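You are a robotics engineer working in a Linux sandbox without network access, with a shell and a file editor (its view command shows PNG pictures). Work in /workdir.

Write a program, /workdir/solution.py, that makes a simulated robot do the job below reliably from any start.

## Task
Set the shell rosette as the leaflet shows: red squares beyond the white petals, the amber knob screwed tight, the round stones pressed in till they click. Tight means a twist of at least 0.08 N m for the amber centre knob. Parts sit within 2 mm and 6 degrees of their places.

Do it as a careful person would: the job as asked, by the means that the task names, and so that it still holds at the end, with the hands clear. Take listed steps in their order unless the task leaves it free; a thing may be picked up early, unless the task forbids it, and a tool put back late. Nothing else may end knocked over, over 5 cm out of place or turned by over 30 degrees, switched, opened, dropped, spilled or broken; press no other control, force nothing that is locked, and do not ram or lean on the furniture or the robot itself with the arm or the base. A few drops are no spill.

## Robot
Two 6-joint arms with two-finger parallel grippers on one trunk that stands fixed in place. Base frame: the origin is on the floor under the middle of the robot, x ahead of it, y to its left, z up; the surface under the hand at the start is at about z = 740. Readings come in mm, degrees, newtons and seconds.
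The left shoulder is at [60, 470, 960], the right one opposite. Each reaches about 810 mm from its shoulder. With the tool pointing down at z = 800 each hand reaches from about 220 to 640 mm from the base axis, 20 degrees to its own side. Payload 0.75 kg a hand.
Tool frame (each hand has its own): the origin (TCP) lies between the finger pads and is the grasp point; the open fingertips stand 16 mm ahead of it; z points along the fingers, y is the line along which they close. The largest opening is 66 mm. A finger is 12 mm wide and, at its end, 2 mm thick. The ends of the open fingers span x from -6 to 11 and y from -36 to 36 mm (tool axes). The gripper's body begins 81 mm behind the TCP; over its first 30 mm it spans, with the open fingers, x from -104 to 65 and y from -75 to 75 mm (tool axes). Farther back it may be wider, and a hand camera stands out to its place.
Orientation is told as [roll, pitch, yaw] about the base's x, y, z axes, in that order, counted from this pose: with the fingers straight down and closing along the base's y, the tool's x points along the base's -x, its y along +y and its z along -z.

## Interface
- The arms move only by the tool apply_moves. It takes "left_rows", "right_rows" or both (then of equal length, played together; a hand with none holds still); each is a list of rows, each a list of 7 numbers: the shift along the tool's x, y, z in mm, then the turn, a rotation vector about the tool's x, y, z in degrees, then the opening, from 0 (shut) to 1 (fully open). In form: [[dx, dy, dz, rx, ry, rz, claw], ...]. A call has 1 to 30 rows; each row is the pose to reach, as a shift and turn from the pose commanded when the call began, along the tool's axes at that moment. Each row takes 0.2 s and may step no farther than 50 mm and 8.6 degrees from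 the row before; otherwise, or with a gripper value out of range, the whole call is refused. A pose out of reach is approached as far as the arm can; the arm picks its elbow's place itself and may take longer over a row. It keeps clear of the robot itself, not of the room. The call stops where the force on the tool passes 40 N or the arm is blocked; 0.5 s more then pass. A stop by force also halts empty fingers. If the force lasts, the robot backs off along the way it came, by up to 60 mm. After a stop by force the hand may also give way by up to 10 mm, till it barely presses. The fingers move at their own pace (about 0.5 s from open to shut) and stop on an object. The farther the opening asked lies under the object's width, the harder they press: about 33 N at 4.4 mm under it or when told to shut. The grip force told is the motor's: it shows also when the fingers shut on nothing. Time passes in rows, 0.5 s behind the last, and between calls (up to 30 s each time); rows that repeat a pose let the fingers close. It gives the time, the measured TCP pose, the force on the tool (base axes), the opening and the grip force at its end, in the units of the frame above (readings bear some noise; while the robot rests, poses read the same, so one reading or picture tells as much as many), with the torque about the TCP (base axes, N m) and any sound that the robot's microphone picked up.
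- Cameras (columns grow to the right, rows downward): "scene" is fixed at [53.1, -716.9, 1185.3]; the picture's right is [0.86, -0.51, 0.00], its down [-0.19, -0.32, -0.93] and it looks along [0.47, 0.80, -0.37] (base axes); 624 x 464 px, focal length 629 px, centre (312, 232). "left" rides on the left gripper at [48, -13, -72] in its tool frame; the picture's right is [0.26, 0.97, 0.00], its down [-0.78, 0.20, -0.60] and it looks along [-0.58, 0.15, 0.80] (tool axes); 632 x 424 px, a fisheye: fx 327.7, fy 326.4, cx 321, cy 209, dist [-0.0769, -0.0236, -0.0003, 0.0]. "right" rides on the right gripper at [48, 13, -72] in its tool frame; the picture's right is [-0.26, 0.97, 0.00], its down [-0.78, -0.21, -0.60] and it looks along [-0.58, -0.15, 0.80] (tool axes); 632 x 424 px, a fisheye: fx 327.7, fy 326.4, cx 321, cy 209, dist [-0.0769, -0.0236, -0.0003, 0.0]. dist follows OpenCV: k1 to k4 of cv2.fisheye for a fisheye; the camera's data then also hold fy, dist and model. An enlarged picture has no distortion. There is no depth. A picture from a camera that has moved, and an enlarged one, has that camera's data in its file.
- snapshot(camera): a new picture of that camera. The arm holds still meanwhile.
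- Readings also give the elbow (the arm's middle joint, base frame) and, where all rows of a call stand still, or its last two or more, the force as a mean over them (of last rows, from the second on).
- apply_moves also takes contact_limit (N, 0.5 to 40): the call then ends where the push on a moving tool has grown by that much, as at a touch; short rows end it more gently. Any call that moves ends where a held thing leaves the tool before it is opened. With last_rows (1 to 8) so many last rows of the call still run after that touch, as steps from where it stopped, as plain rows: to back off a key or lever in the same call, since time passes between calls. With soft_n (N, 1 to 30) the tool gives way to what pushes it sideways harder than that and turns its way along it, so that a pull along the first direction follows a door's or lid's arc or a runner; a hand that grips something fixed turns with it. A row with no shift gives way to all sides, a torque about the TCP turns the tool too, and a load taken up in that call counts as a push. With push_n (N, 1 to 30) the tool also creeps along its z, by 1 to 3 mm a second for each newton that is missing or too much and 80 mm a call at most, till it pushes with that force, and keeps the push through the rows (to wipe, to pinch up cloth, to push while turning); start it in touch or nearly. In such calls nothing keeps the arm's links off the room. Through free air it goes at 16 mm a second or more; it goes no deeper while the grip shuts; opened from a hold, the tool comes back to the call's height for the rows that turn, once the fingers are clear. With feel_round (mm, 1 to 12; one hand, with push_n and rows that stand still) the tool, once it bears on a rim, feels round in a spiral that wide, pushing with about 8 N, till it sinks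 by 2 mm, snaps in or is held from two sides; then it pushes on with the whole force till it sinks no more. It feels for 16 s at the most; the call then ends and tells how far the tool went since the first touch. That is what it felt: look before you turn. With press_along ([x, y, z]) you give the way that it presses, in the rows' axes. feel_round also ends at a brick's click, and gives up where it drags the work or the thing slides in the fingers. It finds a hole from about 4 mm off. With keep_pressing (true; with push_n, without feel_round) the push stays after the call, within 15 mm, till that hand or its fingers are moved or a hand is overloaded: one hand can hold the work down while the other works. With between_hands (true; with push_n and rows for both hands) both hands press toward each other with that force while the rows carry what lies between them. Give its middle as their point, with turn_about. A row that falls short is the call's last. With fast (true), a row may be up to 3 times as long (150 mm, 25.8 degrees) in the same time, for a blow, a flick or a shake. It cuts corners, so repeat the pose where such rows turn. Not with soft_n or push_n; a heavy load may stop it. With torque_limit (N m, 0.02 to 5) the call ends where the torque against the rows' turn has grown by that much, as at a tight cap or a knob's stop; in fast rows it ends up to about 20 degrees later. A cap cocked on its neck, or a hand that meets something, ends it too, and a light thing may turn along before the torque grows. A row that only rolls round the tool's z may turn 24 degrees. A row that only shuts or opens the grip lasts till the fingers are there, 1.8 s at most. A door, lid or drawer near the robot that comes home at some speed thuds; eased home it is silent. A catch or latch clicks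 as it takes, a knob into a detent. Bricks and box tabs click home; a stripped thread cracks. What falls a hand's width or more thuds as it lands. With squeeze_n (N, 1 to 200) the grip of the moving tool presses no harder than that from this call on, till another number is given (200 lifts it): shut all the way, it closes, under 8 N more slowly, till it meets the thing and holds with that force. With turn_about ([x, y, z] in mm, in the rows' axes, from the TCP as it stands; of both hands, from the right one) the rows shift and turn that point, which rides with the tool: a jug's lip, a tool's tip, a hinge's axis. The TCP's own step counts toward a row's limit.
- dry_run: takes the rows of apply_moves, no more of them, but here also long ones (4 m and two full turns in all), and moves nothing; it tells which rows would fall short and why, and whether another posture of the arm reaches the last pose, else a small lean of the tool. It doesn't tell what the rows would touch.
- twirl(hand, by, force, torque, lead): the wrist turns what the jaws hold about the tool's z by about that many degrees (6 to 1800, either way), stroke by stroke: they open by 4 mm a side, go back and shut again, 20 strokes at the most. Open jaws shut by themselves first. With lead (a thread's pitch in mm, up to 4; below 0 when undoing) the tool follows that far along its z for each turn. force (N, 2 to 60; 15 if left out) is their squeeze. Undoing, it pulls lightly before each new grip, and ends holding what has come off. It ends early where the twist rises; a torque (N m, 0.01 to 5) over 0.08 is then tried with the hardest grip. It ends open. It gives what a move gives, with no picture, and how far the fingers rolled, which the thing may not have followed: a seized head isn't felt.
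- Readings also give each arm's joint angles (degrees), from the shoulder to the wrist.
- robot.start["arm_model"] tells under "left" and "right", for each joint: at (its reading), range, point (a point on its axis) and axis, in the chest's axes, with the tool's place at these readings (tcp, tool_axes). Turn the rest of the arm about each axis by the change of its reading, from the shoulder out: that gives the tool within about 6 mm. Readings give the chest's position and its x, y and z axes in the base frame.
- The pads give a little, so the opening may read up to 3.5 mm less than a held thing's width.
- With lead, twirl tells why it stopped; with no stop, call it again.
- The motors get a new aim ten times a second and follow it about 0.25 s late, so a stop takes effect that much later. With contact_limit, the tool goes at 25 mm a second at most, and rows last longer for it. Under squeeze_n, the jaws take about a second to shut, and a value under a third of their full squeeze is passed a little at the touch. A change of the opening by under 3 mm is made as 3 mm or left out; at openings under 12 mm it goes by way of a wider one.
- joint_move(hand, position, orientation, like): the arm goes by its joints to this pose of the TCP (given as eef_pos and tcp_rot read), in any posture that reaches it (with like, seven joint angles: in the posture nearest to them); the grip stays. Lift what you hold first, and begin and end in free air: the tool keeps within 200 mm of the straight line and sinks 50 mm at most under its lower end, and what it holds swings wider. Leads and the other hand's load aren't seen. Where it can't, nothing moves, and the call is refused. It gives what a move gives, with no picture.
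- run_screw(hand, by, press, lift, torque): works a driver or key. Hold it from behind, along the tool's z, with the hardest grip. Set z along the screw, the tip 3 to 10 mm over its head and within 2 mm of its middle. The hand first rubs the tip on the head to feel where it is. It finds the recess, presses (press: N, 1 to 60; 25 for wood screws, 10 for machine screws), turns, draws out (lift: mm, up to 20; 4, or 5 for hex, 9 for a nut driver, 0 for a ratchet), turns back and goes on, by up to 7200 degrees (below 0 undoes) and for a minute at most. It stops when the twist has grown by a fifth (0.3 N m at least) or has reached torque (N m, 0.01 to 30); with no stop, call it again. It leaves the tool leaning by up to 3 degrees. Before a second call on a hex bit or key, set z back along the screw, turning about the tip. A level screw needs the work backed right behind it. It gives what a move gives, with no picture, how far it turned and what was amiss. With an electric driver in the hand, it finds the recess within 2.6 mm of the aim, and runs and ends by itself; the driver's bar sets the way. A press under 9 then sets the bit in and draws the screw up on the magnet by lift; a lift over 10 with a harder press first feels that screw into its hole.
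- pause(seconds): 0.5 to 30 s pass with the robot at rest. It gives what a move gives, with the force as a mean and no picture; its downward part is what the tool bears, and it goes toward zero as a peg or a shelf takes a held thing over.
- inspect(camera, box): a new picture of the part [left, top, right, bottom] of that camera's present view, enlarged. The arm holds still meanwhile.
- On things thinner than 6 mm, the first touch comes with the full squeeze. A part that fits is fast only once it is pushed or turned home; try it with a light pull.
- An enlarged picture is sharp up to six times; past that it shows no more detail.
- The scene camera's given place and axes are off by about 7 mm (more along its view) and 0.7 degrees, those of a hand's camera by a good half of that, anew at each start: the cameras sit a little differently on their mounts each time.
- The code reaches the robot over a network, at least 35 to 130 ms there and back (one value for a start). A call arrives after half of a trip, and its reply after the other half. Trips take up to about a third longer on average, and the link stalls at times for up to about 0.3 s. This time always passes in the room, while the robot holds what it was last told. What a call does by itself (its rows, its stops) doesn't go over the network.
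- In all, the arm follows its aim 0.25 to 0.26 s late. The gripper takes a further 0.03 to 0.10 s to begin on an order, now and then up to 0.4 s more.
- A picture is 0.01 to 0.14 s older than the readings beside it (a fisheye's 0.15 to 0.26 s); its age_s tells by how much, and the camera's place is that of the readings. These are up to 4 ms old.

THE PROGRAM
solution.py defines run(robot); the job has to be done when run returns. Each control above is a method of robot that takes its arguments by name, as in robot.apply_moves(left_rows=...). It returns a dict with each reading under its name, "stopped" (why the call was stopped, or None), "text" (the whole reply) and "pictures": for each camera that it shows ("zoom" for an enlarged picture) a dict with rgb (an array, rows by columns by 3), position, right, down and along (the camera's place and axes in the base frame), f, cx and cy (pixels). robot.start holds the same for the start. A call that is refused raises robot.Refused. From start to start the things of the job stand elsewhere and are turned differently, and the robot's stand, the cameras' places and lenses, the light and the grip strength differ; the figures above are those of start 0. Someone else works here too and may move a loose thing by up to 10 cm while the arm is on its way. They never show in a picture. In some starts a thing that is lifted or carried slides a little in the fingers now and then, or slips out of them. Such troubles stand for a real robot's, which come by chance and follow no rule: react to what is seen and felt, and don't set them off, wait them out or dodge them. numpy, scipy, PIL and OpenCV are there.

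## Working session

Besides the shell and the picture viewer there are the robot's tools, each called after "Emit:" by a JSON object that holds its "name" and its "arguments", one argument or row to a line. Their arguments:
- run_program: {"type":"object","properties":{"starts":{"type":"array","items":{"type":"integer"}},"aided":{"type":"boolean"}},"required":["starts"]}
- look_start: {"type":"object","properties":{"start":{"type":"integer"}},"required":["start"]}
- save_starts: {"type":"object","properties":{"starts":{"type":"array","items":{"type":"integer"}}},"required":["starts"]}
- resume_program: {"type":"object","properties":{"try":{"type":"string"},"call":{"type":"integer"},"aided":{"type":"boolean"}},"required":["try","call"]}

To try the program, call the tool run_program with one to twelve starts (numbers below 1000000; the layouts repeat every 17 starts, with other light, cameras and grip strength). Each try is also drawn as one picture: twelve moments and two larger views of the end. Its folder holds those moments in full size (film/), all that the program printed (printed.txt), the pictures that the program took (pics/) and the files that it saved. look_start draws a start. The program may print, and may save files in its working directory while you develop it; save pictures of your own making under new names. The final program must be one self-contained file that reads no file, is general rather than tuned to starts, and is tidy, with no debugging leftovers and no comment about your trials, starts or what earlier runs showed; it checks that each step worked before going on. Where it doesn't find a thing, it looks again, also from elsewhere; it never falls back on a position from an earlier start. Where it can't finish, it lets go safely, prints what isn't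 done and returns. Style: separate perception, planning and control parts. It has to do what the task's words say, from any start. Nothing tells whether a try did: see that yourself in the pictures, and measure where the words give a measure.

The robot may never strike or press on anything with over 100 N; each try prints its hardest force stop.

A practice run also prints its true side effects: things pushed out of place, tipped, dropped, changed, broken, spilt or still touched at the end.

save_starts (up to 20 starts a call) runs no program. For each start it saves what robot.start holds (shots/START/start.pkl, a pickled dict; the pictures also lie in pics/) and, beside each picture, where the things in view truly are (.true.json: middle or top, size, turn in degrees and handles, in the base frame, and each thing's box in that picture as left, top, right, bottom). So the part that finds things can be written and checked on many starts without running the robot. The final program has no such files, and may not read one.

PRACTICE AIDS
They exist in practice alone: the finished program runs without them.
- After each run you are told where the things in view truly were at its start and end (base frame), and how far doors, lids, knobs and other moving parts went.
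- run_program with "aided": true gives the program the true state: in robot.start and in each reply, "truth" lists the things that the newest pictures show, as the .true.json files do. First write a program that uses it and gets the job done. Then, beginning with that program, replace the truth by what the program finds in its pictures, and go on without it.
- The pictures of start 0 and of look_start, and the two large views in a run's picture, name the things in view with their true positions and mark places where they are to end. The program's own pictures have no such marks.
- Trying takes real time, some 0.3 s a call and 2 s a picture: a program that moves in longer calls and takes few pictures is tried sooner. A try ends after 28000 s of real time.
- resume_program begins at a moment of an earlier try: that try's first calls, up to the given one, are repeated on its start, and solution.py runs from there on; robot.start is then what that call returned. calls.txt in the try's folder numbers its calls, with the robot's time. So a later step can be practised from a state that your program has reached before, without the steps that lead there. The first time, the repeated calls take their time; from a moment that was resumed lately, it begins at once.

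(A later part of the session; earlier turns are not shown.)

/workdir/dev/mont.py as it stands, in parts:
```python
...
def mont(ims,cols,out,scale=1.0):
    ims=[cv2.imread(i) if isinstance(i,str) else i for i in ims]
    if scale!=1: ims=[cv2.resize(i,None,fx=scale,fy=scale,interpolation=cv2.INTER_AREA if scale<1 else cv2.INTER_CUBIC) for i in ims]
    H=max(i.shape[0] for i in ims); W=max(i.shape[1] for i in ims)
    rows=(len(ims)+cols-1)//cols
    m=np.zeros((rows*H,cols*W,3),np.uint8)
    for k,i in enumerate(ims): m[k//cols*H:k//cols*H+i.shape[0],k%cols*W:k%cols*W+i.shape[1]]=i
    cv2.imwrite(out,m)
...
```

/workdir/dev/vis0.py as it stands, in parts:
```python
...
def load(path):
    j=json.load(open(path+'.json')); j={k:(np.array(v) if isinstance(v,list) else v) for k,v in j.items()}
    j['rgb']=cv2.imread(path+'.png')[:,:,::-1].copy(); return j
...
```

```bash
cd /workdir; ls; ls dev runs shots | head -80; wc -l dev/*.py; cat dev/base.py
```

```text
dev
pics
runs
shots
solution.py
start0
tmp
dev:
__pycache__
base.py
cal1.py
cal2.py
fitplaque.py
kin.py
mont.py
p1.py
vis0.py

runs:
002_start1
003_start5
004_start5
005_start0
005_start10
005_start15
006_start5
007_start2
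007_start7

shots:
0
1
10
11
12
13
14
15
16
2
3
4
5
6
7
8
9
   38 dev/base.py
   16 dev/cal1.py
   40 dev/cal2.py
   90 dev/fitplaque.py
   32 dev/kin.py
   11 dev/mont.py
   89 dev/p1.py
   16 dev/vis0.py
  332 total
import numpy as np, time, pickle, os
from scipy.spatial.transform import Rotation as Rot
R0=np.diag([-1.,1.,-1.])
def rot_of(rpy): return Rot.from_euler('xyz',rpy,degrees=True).as_matrix()@R0
def down(yaw=0,tilt=0): return Rot.from_euler('z',yaw,degrees=True).as_matrix()@R0@Rot.from_euler('y',tilt,degrees=True).as_matrix()
class Dev:
    def __init__(s,robot):
        s.r=robot; s.st=dict(robot.start); s.log=[('start',{},robot.start)]; s.claw={'left':1,'right':1}
    def call(s,name,**kw):
        r=getattr(s.r,name)(**kw); s.log.append((name,kw,r))
        if 'left_eef_pos' in r: s.st=r
        return r
    def pose(s,h): return np.array(s.st[h+'_eef_pos']),rot_of(s.st[h+'_tcp_rot'])
    def rel(s,h,dp,dr=(0,0,0),claw=None,step=30,hold=2,**kw):
        p,R=s.pose(h)
        if claw is not None: s.claw[h]=claw
        d=R.T@np.array(dp,float); w=R.T@np.array(dr,float)
        n=int(max(1,np.ceil(np.linalg.norm(d)/step),np.ceil(np.linalg.norm(w)/8)))
        rows=[[*(d*i/n),*(w*i/n),s.claw[h]] for i in range(1,n+1)]
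        rows+= [rows[-1]]*hold
        return s.call('apply_moves',**{h+'_rows':[[float(x) for x in r] for r in rows]},**kw)
    def go(s,h,p,R,it=1,**kw):
        for _ in range(it):
            p0,Rc=s.pose(h)
            r=s.rel(h,np.array(p)-p0,Rot.from_matrix(R@Rc.T).as_rotvec(degrees=True),**kw)
        return r
    def show(s,h,tag=''):
        r=s.st; print(tag,r['time'],r[h+'_eef_pos'],r[h+'_tcp_rot'],'F',r[h+'_ft_force'],'gap',r[h+'_finger_gap'],r[h+'_grasp_force'],r['stopped'],[ (k,v) for k,v in r.items() if 'sound' in k or 'reach' in k or 'heard' in k])
    def save(s,n='log.pkl'): pickle.dump(s.log,open(n,'wb'))
FISH=dict(f=327.7,fy=326.4,cx=321.,cy=209.,dist=[-0.0769,-0.0236,-0.0003,0])
def fishpx(c):
    r=np.hypot(c[0],c[1])+1e-9; th=np.arctan2(r,c[2]); k=FISH['dist']
    td=th*(1+k[0]*th**2+k[1]*th**4+k[2]*th**6)
    return np.array([321+327.7*td*c[0]/r,209+326.4*td*c[1]/r])
def mount(start,h):
    p=start['pictures'][h]; R=rot_of(start[h+'_tcp_rot'])
    return R.T@(p['position']-np.array(start[h+'_eef_pos'])),R.T@np.array([p['right'],p['down'],p['along']]).T
SH={'left':np.array([60,470,960.]),'right':np.array([60,-470,960.])}
```

```bash
cd /workdir; cat dev/p1.py; cat dev/kin.py
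```

```text
import numpy as np, cv2, pickle
from scipy import ndimage as ndi
from scipy.optimize import least_squares
from scipy.spatial.transform import Rotation as Rot
def rotv(v): return Rot.from_rotvec(np.radians(v)).as_matrix()
def vecof(R): return Rot.from_matrix(R).as_rotvec(degrees=True)
def rotz(a): return rotv([0,0,a])
def frame(R=np.eye(3),p=(0,0,0)):
    T=np.eye(4); T[:3,:3]=R; T[:3,3]=p; return T
def inv(T): return frame(T[:3,:3].T,-T[:3,:3].T@T[:3,3])
def put(T,P): return np.asarray(P)@T[:3,:3].T+T[:3,3]
def nudge(T,x): return frame(rotv(x[3:6])@T[:3,:3],T[:3,3]+x[:3])
def samp(im,uv):
    sh=uv.shape[:-1]; m=uv.reshape(-1,sh[-1],2).astype(np.float32)
    o=cv2.remap(im,m[...,0],m[...,1],cv2.INTER_LINEAR,borderMode=cv2.BORDER_REPLICATE)
    return o.reshape(sh+im.shape[2:])
SC=76/78.5
EGG=np.array([18.829,45.413,4.637,-1.287,-.209,.373,-.087,-.077,.098,-.012,-.035,.028,-.007,-.015])*SC
def egg(phi,a):
    k=np.arange(len(a)); h=np.cos(np.outer(phi,k))@a; dh=-(np.sin(np.outer(phi,k))*k)@a
    n=np.c_[np.cos(phi),np.sin(phi)]; t=np.c_[-np.sin(phi),np.cos(phi)]
    return n*h[:,None]+t*dh[:,None],n
def rims():
    phi=np.linspace(0,2*np.pi,360,endpoint=False)
    pp,_=egg(phi,EGG); s=np.r_[0,np.cumsum(np.linalg.norm(np.diff(pp,axis=0),axis=1))]
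    PHI=np.interp(np.linspace(0,s[-1],40,endpoint=False),s,phi)
    ph=np.linspace(0,2*np.pi,28,endpoint=False); n=np.c_[np.cos(ph),np.sin(ph)]
    shapes=[(30,np.array([76,0])+13.385*SC*n,n)]
    P=[];N=[]
    for q in range(4):
        an=np.radians(45+90*q); nn=np.array([np.cos(an),np.sin(an)]); tt=np.array([-nn[1],nn[0]])
        for u in np.linspace(-7.5,7.5,6): P.append([84.686*SC,0]+nn*11.865*SC+tt*u); N.append(nn)
    shapes.append((0,np.array(P),np.array(N))); shapes.append((0,*egg(PHI,EGG)))
    P=[];N=[]
    for a0,p,n in shapes:
        for k in range(6):
            R=rotz(a0+60*k); P.append(np.c_[p,0*p[:,0]]@R.T); N.append(np.c_[n,0*p[:,0]]@R.T)
    return np.vstack(P),np.vstack(N)
RIM,RIMN=rims()
class View:
    def __init__(s,p):
        s.rgb=p['rgb']; s.f=p['f']; s.c=np.array([p['cx'],p['cy']])
        u,_,vt=np.linalg.svd(np.array([p['right'],p['down'],p['along']]).T)
        s.T=frame(u@vt,p['position']); s.size=np.array(s.rgb.shape[1::-1])
    def px(s,c): return s.c+s.f*c[...,:2]/np.maximum(c[...,2:],1e-3)
    def ray(s,uv): return np.concatenate([(uv-s.c)/s.f,np.ones(uv.shape[:-1]+(1,))],-1)
    def inside(s,uv,m=2): return ((uv>m)&(uv<s.size-1-m)).all(-1)
def gold(v):
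    r=v.rgb.astype(np.float32); return cv2.GaussianBlur(np.clip(r[...,1]-0.5*r[...,2],0,None)+20,(0,0),0.7)
def coarse(v,C,reach,yaws,scales):
    """C: plaque in camera"""
    G=np.log(gold(v)); n=110+int(reach)
    g=np.arange(-n,n,0.5); X,Y=np.meshgrid(g,g)
    c=put(C,np.stack([X,Y,0*X],-1)); uv=v.px(c)
    im=samp(G,uv); k=cv2.getStructuringElement(cv2.MORPH_ELLIPSE,(15,15))
    im=np.clip(cv2.morphologyEx(im,cv2.MORPH_TOPHAT,k),0,0.6)*v.inside(uv)
    im=cv2.resize(im.astype(np.float32),None,fx=.5,fy=.5,interpolation=cv2.INTER_AREA)
    im=cv2.GaussianBlur(im,(0,0),1.3)-cv2.GaussianBlur(im,(0,0),6)
    best=None; mid=RIM-RIMN*0.8
    for yaw in yaws:
        for sc in scales:
            q=(mid@rotz(yaw).T*sc)[:,:2]
            tm=np.zeros((220,220),np.float32); tm[np.round(q[:,1]+110).astype(int),np.round(q[:,0]+110).astype(int)]=1
            _,val,_,l=cv2.minMaxLoc(cv2.matchTemplate(im,tm,cv2.TM_CCORR))
            if best is None or val>best[0]: best=(val,q+np.array(l)-int(reach)+0.25)
    c=put(C,np.c_[best[1],0*mid[:,0]]); ok=v.inside(v.px(c))&(c[:,2]>20)
    if ok.sum()<30: return None
    T=inv(C); d=c[ok]/np.linalg.norm(c[ok],axis=1)[:,None]
    def f(x):
        e=put(inv(nudge(T,x)),mid[ok]); return np.r_[(e-d*(e*d).sum(1)[:,None]).ravel(),x[3:5]*2]
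    return inv(nudge(T,least_squares(f,np.zeros(6)).x))
def refine(v,C,ranges=(4,3,2.2,1.6,1.2,1.0)):
    G=gold(v); T=inv(C); r=v.rgb.astype(np.float32); warm=cv2.GaussianBlur((r[...,0]-r[...,2])/(r.sum(-1)+30),(0,0),1)
    for rng in ranges:
        s=np.linspace(-rng,rng,41); ds=s[1]-s[0]
        c=put(inv(T),RIM[:,None]+RIMN[:,None]*s[None,:,None]); uv=v.px(c)
        seen=v.inside(uv).all(1)&(c[:,0,2]>20)&(samp(warm,uv).min(1)>0.04)
        val=samp(G,uv); g=-ndi.gaussian_filter1d(val,max(1,0.25/ds),axis=1,order=1)/ds
        i=g[:,1:-1].argmax(1)+1; ar=np.arange(len(RIM)); a,b,cc=g[ar,i-1],g[ar,i],g[ar,i+1]
        off=s[i]+ds*np.clip(0.5*(a-cc)/np.minimum(a-2*b+cc,-1e-6),-1,1)
        ok=seen&(b>0.2*val.mean(1))&(i>1)&(i<39)
        if ok.sum()<25: return None
        P,N=RIM[ok],RIMN[ok]; e=put(inv(T),P+N*off[ok,None])
        def f(x):
            M=nudge(T,x); d=e@M[:3,:3].T; Q=M[:3,3]-d*(M[2,3]/d[:,2])[:,None]
            return np.r_[((Q-P)*N).sum(1),x*0.01]
        res=least_squares(f,np.zeros(6),loss='cauchy',f_scale=rng/6,max_nfev=12); T=nudge(T,res.x)
    e=np.abs(res.fun[:-6])
    return inv(T),(e<0.3).sum(),seen.sum(),np.median(e)
from p1 import *
DOWN=np.diag([-1.,1.,-1.])
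def rot_of(rpy): return Rot.from_euler('xyz',rpy,degrees=True).as_matrix()@DOWN
def rx(a): return rotv([a,0,0])
def ry(a): return rotv([0,a,0])
def down(yaw=0,tilt=0): return rotz(yaw)@DOWN@ry(tilt)
FL=ry(-90)@DOWN
class Kin:
    def __init__(s,am,chest):
        P=np.array(am['point'])+chest; s.sh=P[1]; s.l1=np.linalg.norm(P[3]-P[1]); s.l2=np.linalg.norm(P[5]-P[3]); s.l3=np.linalg.norm(np.array(am['tcp'])+chest-P[5])
        e=P[3]-P[1]; s.off=np.degrees(np.arctan2(np.hypot(*e[:2]),e[2]))-am['at'][1]
        s.sg=np.sign(am['axis'][0][2])
    def fk(s,q):
        a,b=np.radians([q[1]+s.off,q[1]+q[2]])
        w=s.sh+rotz(q[0])@[s.l1*np.sin(a)+s.l2*np.sin(b),0,s.l1*np.cos(a)+s.l2*np.cos(b)]
        R=rotz(q[0])@ry(q[1]+q[2]-90)@rx(q[3])@ry(q[4])@rx(q[5])@FL
        return frame(R,w+s.l3*R[:,2])
    def ik(s,T):
        w=T[:3,3]-s.l3*T[:3,2]-s.sh; r=np.hypot(*w[:2]); d=min(np.linalg.norm(w),s.l1+s.l2-0.01)
        q0=np.degrees(np.arctan2(w[1],w[0]))
        a=np.arctan2(r,w[2])-np.arccos((s.l1**2+d*d-s.l2**2)/(2*s.l1*d)); b=np.arctan2(r,w[2])+np.arccos((s.l2**2+d*d-s.l1**2)/(2*s.l2*d))
        q1=np.degrees(a)-s.off; q2=np.degrees(b)-q1
        M=(rotz(q0)@ry(q1+q2-90)).T@T[:3,:3]@FL.T
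        return np.r_[q0,q1,q2,np.degrees([np.arctan2(M[1,0],-M[2,0]),np.arccos(np.clip(M[0,0],-1,1)),np.arctan2(M[0,1],M[0,2])])]
def reading(r,h): return frame(rot_of(r[h+'_tcp_rot']),r[h+'_eef_pos'])
def axes(K,q):
    R=rotz(q[0]); a=np.radians(q[1]+K.off); el=K.sh+R@[K.l1*np.sin(a),0,K.l1*np.cos(a)]
    R2=R@ry(q[1]+q[2]-90); w=el+R2[:,0]*K.l2; R3=R2@rx(q[3]); R4=R3@ry(q[4])
    return np.array([[0,0,1],R[:,1],R[:,1],R2[:,0],R3[:,1],R4[:,0]]),np.array([K.sh,K.sh,el,w,w,w])
def torques(K,q,F,M):
    a,p=axes(K,q); t=K.fk(q)[:3,3]
    return (a*(np.cross(t-p,F)*1e-3+M)).sum(1)
```

View /workdir/start0/pics/000_scene.png

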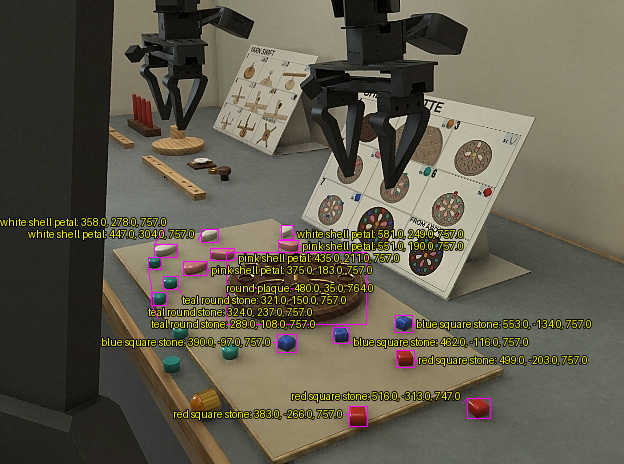

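View /workdir/start0/pics/000_left.png

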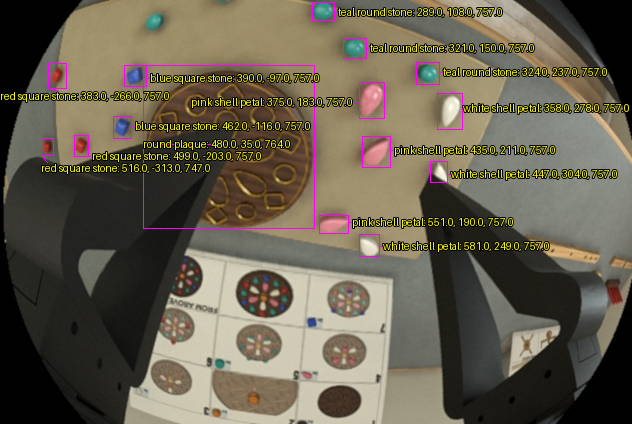

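View /workdir/start0/pics/000_right.png

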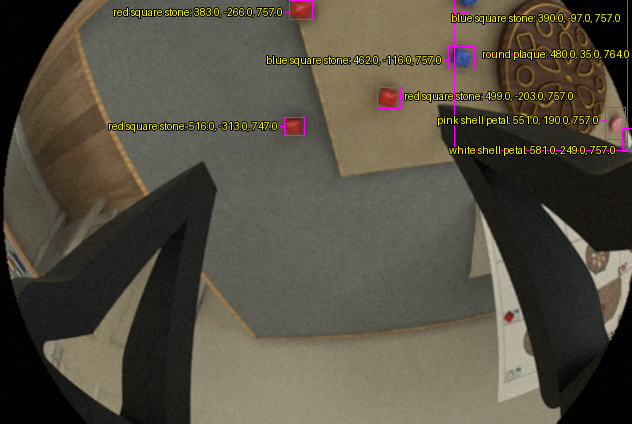

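```bash
cd /workdir; cat dev/cal1.py dev/cal2.py dev/mont.py; ls tmp | head -80; cat solution.py; cat shots/5/pics/*scene*.true.json | head -c 2500
```

```text
import sys,time; sys.path.insert(0,'/workdir/dev')
from p1 import *
out={}
for run in sys.argv[1:]:
    log=pickle.load(open(f'/workdir/runs/{run}/log.pkl','rb')); t=log[0][2]['truth'][0]
    W=frame(rotz(t['yaw']+90),[*t['centre'][:2],770]); st=None; data=[]
    for k,(name,kw,r) in enumerate(log):
        if 'left_eef_pos' in r: st=r
        if name=='inspect':
            v=View(r['pictures']['zoom']); t0=time.time()
            C=coarse(v,inv(v.T)@W,45,range(-12,13,3),(0.9,0.95,1,1.05,1.1)); o=refine(v,C) if C is not None else None
            if o is None or o[1]<0.5*o[2] or o[1]<80: print(run,k,'fail',o and o[1:]); continue
            T=W@inv(o[0]); h=kw['camera']
            data.append(dict(k=k,h=h,T0=v.T,T=T,q=np.array(st[h+'_joint angles']),n=o[1],F=st[h+'_ft_force'],M=st[h+'_moment']))
    out[run]=(log[0][2]['arm_model'],data,log[0][2]); print(run,len(data),time.time()-t0,np.percentile([d['n'] for d in data],[0,10,50]))
pickle.dump(out,open('/workdir/tmp/cal.pkl','wb'))
import sys; sys.path.insert(0,'/workdir/dev')
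from p1 import *
from base import rot_of
np.set_printoptions(precision=2,suppress=True,linewidth=170)
out=pickle.load(open('/workdir/tmp/cal.pkl','rb'))
J=[0,1,3,4,5,6]
def chain(am,q):
    T=np.eye(4); ax=[];pt=[]
    for j in J:
        a=np.array(am['axis'][j]); a/=np.linalg.norm(a); p=np.array(am['point'][j])+[0,0,960]
        ax.append(T[:3,:3]@a); pt.append(put(T,p))
        R=rotv(a*(q[j]-am['at'][j])); T=T@frame(R,p-R@p)
    return np.array(ax),np.array(pt),T@frame(np.array(am['tool_axes']).T,np.array(am['tcp'])+[0,0,960])
def bend(ax,pt,dq):
    T=np.eye(4)
    for a,p,d in zip(ax,pt,dq):
        R=rotv(a*d); T=T@frame(R,p-R@p)
    return T
def grav(ax,pt,tool):
    ms=[(1,0.8,(pt[1]+pt[2])/2),(2,0.3,pt[2]*0.7+pt[4]*0.3),(3,0.45,pt[2]*0.25+pt[4]*0.75),(5,0.8,put(tool,[-5,0,-110]))]
    return np.array([sum(np.cross(c-pt[j],[0,0,-9.81e-3*m])@ax[j] for k,m,c in ms if k>=j) for j in range(6)])
for run,(AM,data,st) in out.items():
  for h in ('left','right'):
    D=[d for d in data if d['h']==h]; am=AM[h]
    for d in D: d['ax'],d['pt'],d['tool']=chain(am,d['q']); d['g']=grav(d['ax'],d['pt'],d['tool'])
    def err(x,d):
        dq=x[:6]+np.r_[0,x[12:17]]*d['g']
        T=bend(d['ax'],d['pt'],dq)@d['T0']@frame(rotv(x[9:12]),x[6:9]); T[:3,3]+=x[17:20]
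        return np.r_[d['T'][:3,3]-T[:3,3],vecof(d['T'][:3,:3]@T[:3,:3].T)]
    print(run,h,len(D),'raw',np.mean([err(np.zeros(20),d) for d in D],0),np.std([err(np.zeros(20),d) for d in D],0))
    for name,sig in (('off',np.r_[[5]*6,[4]*3,[.5]*3,[1e-4]*5,[1]*3]),('off+g',np.r_[[5]*6,[4]*3,[.5]*3,[2]*5,[1]*3])):
        r=least_squares(lambda x:np.r_[np.concatenate([err(x,d)*[1,1,1,4,4,4] for d in D]),x/sig],np.zeros(20),loss='soft_l1')
        E=np.array([err(r.x,d) for d in D]); print('  ',name,r.x,'\n      rms',E.std(0))
    # residuals in joint space
    Q=[]
    for d,e in zip(D,E):
        Jm=np.array([np.r_[np.cross(a,d['T'][:3,3]-p)*np.pi/180,a] for a,p in zip(d['ax'],d['pt'])]).T
        Q.append(np.linalg.lstsq(Jm*np.array([1,1,1,4,4,4])[:,None],e*[1,1,1,4,4,4],rcond=1e-3)[0])
    print('      joint resid',np.std(Q,0))
    if run=='005_start15': print(np.sort(np.array(Q),0)[::3].T)
import cv2, numpy as np, sys
def mont(ims,cols,out,scale=1.0):
    ims=[cv2.imread(i) if isinstance(i,str) else i for i in ims]
    if scale!=1: ims=[cv2.resize(i,None,fx=scale,fy=scale,interpolation=cv2.INTER_AREA if scale<1 else cv2.INTER_CUBIC) for i in ims]
    H=max(i.shape[0] for i in ims); W=max(i.shape[1] for i in ims)
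    rows=(len(ims)+cols-1)//cols
    m=np.zeros((rows*H,cols*W,3),np.uint8)
    for k,i in enumerate(ims): m[k//cols*H:k//cols*H+i.shape[0],k%cols*W:k%cols*W+i.shape[1]]=i
    cv2.imwrite(out,m)
if __name__=='__main__':
    mont(sys.argv[4:],int(sys.argv[2]),sys.argv[1],float(sys.argv[3]))
a.png
b.png
cal.pkl
m0.png
m1.png
m2.png
plaque.pkl
t.py
import sys,os
sys.path.insert(0,'/workdir/dev')
from base import Dev
from kin import *
def run(robot):
  d=Dev(robot); rec=[]; rng=np.random.default_rng(0)
  for h,sg in (('left',1),('right',-1)):
    K=Kin(robot.start['arm_model'][h],np.array([0,0,960]))
    d.call('joint_move',hand='right' if h=='left' else 'left',position=[280,-sg*400,950],orientation=[0,0,0])
    d.call('joint_move',hand=h,position=[350,sg*200,900],orientation=[0,0,0])
    cmd=[frame(DOWN,[350,sg*200,900])]
    def to(T,hold=2,tag='',step=25):
        D=inv(cmd[0])@T; v=D[:3,3]; w=vecof(D[:3,:3]); n=int(max(1,np.ceil(np.linalg.norm(v)/step),np.ceil(np.linalg.norm(w)/8)))
        rows=[[*map(float,v*i/n),*map(float,w*i/n),1] for i in range(1,n+1)]; rows+=[rows[-1]]*hold
        r=d.call('apply_moves',**{h+'_rows':rows}); cmd[0]=T
        rec.append((h,tag,r['time'],K.ik(T),K.ik(reading(r,h)),r.get(h+'_mean force',r[h+'_ft_force']),r[h+'_moment'],[k for k in r if 'reach' in k],r['stopped']))
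    for base in (frame(down(-30*sg,0),[350,sg*200,850]),frame(down(-30*sg,0),[420,sg*60,850]),frame(down(-40*sg,-25),[440,sg*20,850]),frame(down(-10*sg,0),[330,sg*380,850])):
        to(base,tag='base'); q=K.ik(base)
        for k in range(25):
            to(K.fk(q+rng.normal(0,1,6)*[1,2,2,1.5,1.5,1.5]),tag='rand',hold=3,step=8)
  pickle.dump((rec,robot.start['arm_model']),open('rec.pkl','wb'))
{"time_s": 0.0, "things": [{"name": "round plaque", "centre": [480.0, 127.0, 764.0], "size": [210.0, 209.0, 29.0], "yaw": -90.0, "tilt": 0, "foot_top_z": [750.0, 779.0], "box": [229, 262, 380, 328]}, {"name": "white shell petal", "centre": [455.0, 376.0, 757.0], "size": [40.0, 22.0, 15.0], "yaw": 55.0, "tilt": 0, "foot_top_z": [750.0, 765.0], "box": [225, 369, 262, 393]}, {"name": "red square stone", "centre": [519.0, -145.0, 757.0], "size": [18.0, 18.0, 15.0], "yaw": 8.0, "tilt": 0, "foot_top_z": [750.0, 765.0], "box": [330, 238, 340, 248]}, {"name": "pink shell petal", "centre": [359.0, 319.0, 757.0], "size": [40.0, 22.0, 15.0], "yaw": -100.0, "tilt": 0, "foot_top_z": [750.0, 765.0], "box": [340, 357, 364, 383]}, {"name": "blue square stone", "centre": [440.0, -74.0, 757.0], "size": [18.0, 18.0, 15.0], "yaw": 56.0, "tilt": 0, "foot_top_z": [750.0, 765.0], "box": [360, 252, 374, 264]}, {"name": "white shell petal", "centre": [360.0, 390.0, 757.0], "size": [40.0, 22.0, 15.0], "yaw": 144.0, "tilt": 0, "foot_top_z": [750.0, 765.0], "box": [315, 389, 347, 419]}, {"name": "red square stone", "centre": [399.0, -170.0, 757.0], "size": [18.0, 18.0, 15.0], "yaw": -31.0, "tilt": 0, "foot_top_z": [750.0, 765.0], "box": [396, 240, 409, 251]}, {"name": "pink shell petal", "centre": [552.0, 335.0, 757.0], "size": [40.0, 22.0, 15.0], "yaw": -144.0, "tilt": 0, "foot_top_z": [750.0, 765.0], "box":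 [164, 339, 200, 358]}, {"name": "blue square stone", "centre": [556.0, -65.0, 757.0], "size": [18.0, 18.0, 15.0], "yaw": -150.0, "tilt": 0, "foot_top_z": [750.0, 765.0], "box": [295, 248, 307, 258]}, {"name": "white shell petal", "centre": [613.0, 355.0, 747.0], "size": [40.0, 22.0, 15.0], "yaw": 88.0, "tilt": 0, "foot_top_z": [740.0, 755.0], "box": [111, 345, 139, 370]}, {"name": "red square stone", "centre": [555.0, -175.0, 757.0], "size": [18.0, 18.0, 15.0], "yaw": 123.0, "tilt": 0, "foot_top_z": [750.0, 765.0], "box": [316, 233, 327, 242]}, {"name": "pink shell petal", "centre": [465.0, 307.0, 757.0], "size": [40.0, 22.0, 15.0], "yaw": 175.0, "tilt": 0, "foot_top_z": [750.0, 765.0], "box": [247, 341, 280, 361]}, {"name": "blue square stone", "centre": [460.0, -26.0, 757.0], "size": [18.0, 18.0, 15.0], "yaw": -28.0, "tilt": 0, "foot_top_z": [750.0, 765.0], "box": [341, 259, 355, 269]}, {"name": "teal round stone", "centre": [265.0, 299.0, 747.0], "size": [21.0, 21.0, 15.0], "yaw": 27.0, "tilt": 0, "foot_top_z": [740.0, 755.0], "box": [433, 374, 454, 394]}, {"name": "teal roun
```

```bash
cd /workdir; python3 - <<'E'
import pickle,numpy as np
s=pickle.load(open('shots/5/start.pkl','rb'))
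for h in ('left','right'): print(s['arm_model'][h]['range'], s['arm_model'][h]['at'])
print(s.keys())
E
ls runs/004_start5/pics | grep png | sed -n '105,130p' | tr '\n' ' '; python3 dev/mont.py tmp/a.png 4 0.6 $(ls runs/004_start5/pics/*.png | sed -n '114,125p')
```

```text
[[-175.0, 175.0], [-104.0, 70.0], [0.0, 0.0], [2.0, 178.0], [-175.0, 175.0], [-105.0, 126.0], [-175.0, 175.0]] [40.09, 5.71, 0.0, 91.3, 0.11, 83.71, 39.96]
[[-175.0, 175.0], [-104.0, 70.0], [0.0, 0.0], [2.0, 178.0], [-175.0, 175.0], [-105.0, 126.0], [-175.0, 175.0]] [51.63, 15.7, 0.0, 81.48, 0.03, 83.56, 51.54]
dict_keys(['stopped', 'text', 'time', 'left_eef_pos', 'left_tcp_rot', 'left_ft_force', 'left_moment', 'left_finger_gap', 'left_grasp_force', 'left_joint angles', 'left_elbow', 'right_eef_pos', 'right_tcp_rot', 'right_ft_force', 'right_moment', 'right_finger_gap', 'right_grasp_force', 'right_joint angles', 'right_elbow', 'chest position', 'chest axes', 'pictures', 'arm_model'])Traceback (most recent call last):
  File "/workdir/dev/mont.py", line 11, in <module>
    mont(sys.argv[4:],int(sys.argv[2]),sys.argv[1],float(sys.argv[3]))
    ~~~~^^^^^^^^^^^^^^^^^^^^^^^^^^^^^^^^^^^^^^^^^^^^^^^^^^^^^^^^^^^^^^
  File "/workdir/dev/mont.py", line 5, in mont
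    H=max(i.shape[0] for i in ims); W=max(i.shape[1] for i in ims)
ValueError: max() iterable argument is empty
```

View /workdir/tmp/a.png

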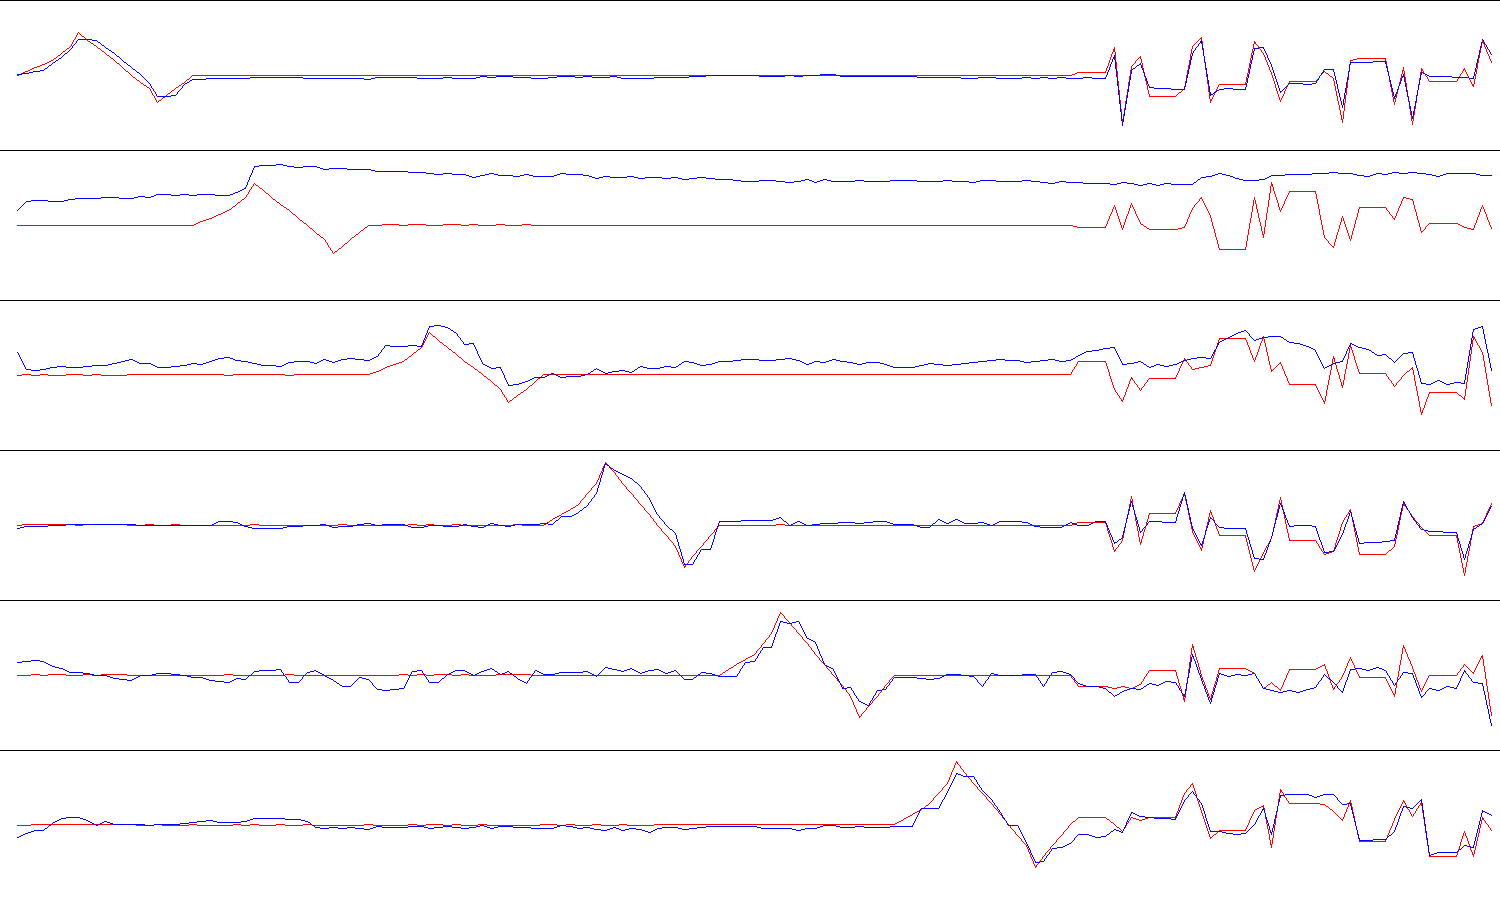

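```bash
cd /workdir; ls runs/004_start5/pics | tail -40 | tr '\n' ' '; python3 - <<'E'
import pickle,numpy as np,sys
sys.path.insert(0,'dev')
from mont import mont
log=pickle.load(open('runs/004_start5/log.pkl','rb'))
ims=[]
for k,(n,kw,r) in enumerate(log[-40:]):
    if n in('inspect','snapshot'):
        print(k,n,kw,gap if 'gap' in dir() else None); ims.append(list(r['pictures'].values())[0]['rgb'][...,::-1])
    else: gap=(r['left_finger_gap'],r['right_finger_gap'])
mont(ims[-12:],4,'tmp/a.png',0.6)
E
```

```text
085_zoom.json 085_zoom.png 086_zoom.json 086_zoom.png 087_zoom.json 087_zoom.png 092_zoom.json 092_zoom.png 093_zoom.json 093_zoom.png 094_zoom.json 094_zoom.png 099_zoom.json 099_zoom.png 100_zoom.json 100_zoom.png 101_zoom.json 101_zoom.png 106_zoom.json 106_zoom.png 107_zoom.json 107_zoom.png 108_zoom.json 108_zoom.png 113_zoom.json 113_zoom.png 114_zoom.json 114_zoom.png 117_zoom.json 117_zoom.png 118_zoom.json 118_zoom.png 120_zoom.json 120_zoom.png 121_zoom.json 121_zoom.png 123_zoom.json 123_zoom.png 124_zoom.json 124_zoom.png 0 inspect {'camera': 'scene', 'box': [113, 36, 513, 336]} None
1 inspect {'camera': 'left', 'box': [110, 0, 530, 420]} None
5 inspect {'camera': 'scene', 'box': [234, 204, 394, 324]} (66.0, 66.0)
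6 inspect {'camera': 'scene', 'box': [114, 35, 514, 335]} (66.0, 66.0)
7 inspect {'camera': 'left', 'box': [110, 0, 530, 420]} (66.0, 66.0)
11 inspect {'camera': 'scene', 'box': [233, 203, 393, 323]} (66.0, 66.0)
12 inspect {'camera': 'scene', 'box': [113, 34, 513, 334]} (66.0, 66.0)
13 inspect {'camera': 'left', 'box': [110, 0, 530, 420]} (66.0, 66.0)
17 inspect {'camera': 'scene', 'box': [232, 201, 392, 321]} (66.0, 66.0)
18 inspect {'camera': 'scene', 'box': [112, 33, 512, 333]} (66.0, 66.0)
19 inspect {'camera': 'left', 'box': [110, 0, 530, 420]} (66.0, 66.0)
23 inspect {'camera': 'scene', 'box': [231, 204, 391, 324]} (66.0, 66.0)
24 inspect {'camera': 'scene', 'box': [111, 35, 511, 335]} (66.0, 66.0)
25 inspect {'camera': 'left', 'box': [110, 0, 530, 420]} (66.0, 66.0)
29 inspect {'camera': 'left', 'box': [190, 20, 460, 290]} (66.0, 66.0)
30 inspect {'camera': 'left', 'box': [271, 100, 371, 200]} (66.0, 66.0)
32 inspect {'camera': 'left', 'box': [190, 20, 460, 290]} (33.0, 66.0)
33 inspect {'camera': 'left', 'box': [271, 100, 371, 200]} (33.0, 66.0)
35 inspect {'camera': 'left', 'box': [190, 20, 460, 290]} (20.1, 66.0)
36 inspect {'camera': 'left', 'box': [271, 100, 371, 200]} (20.1, 66.0)
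38 inspect {'camera': 'left', 'box': [190, 20, 460, 290]} (0.0, 66.0)
39 inspect {'camera': 'left', 'box': [271, 100, 371, 200]} (0.0, 66.0)
```

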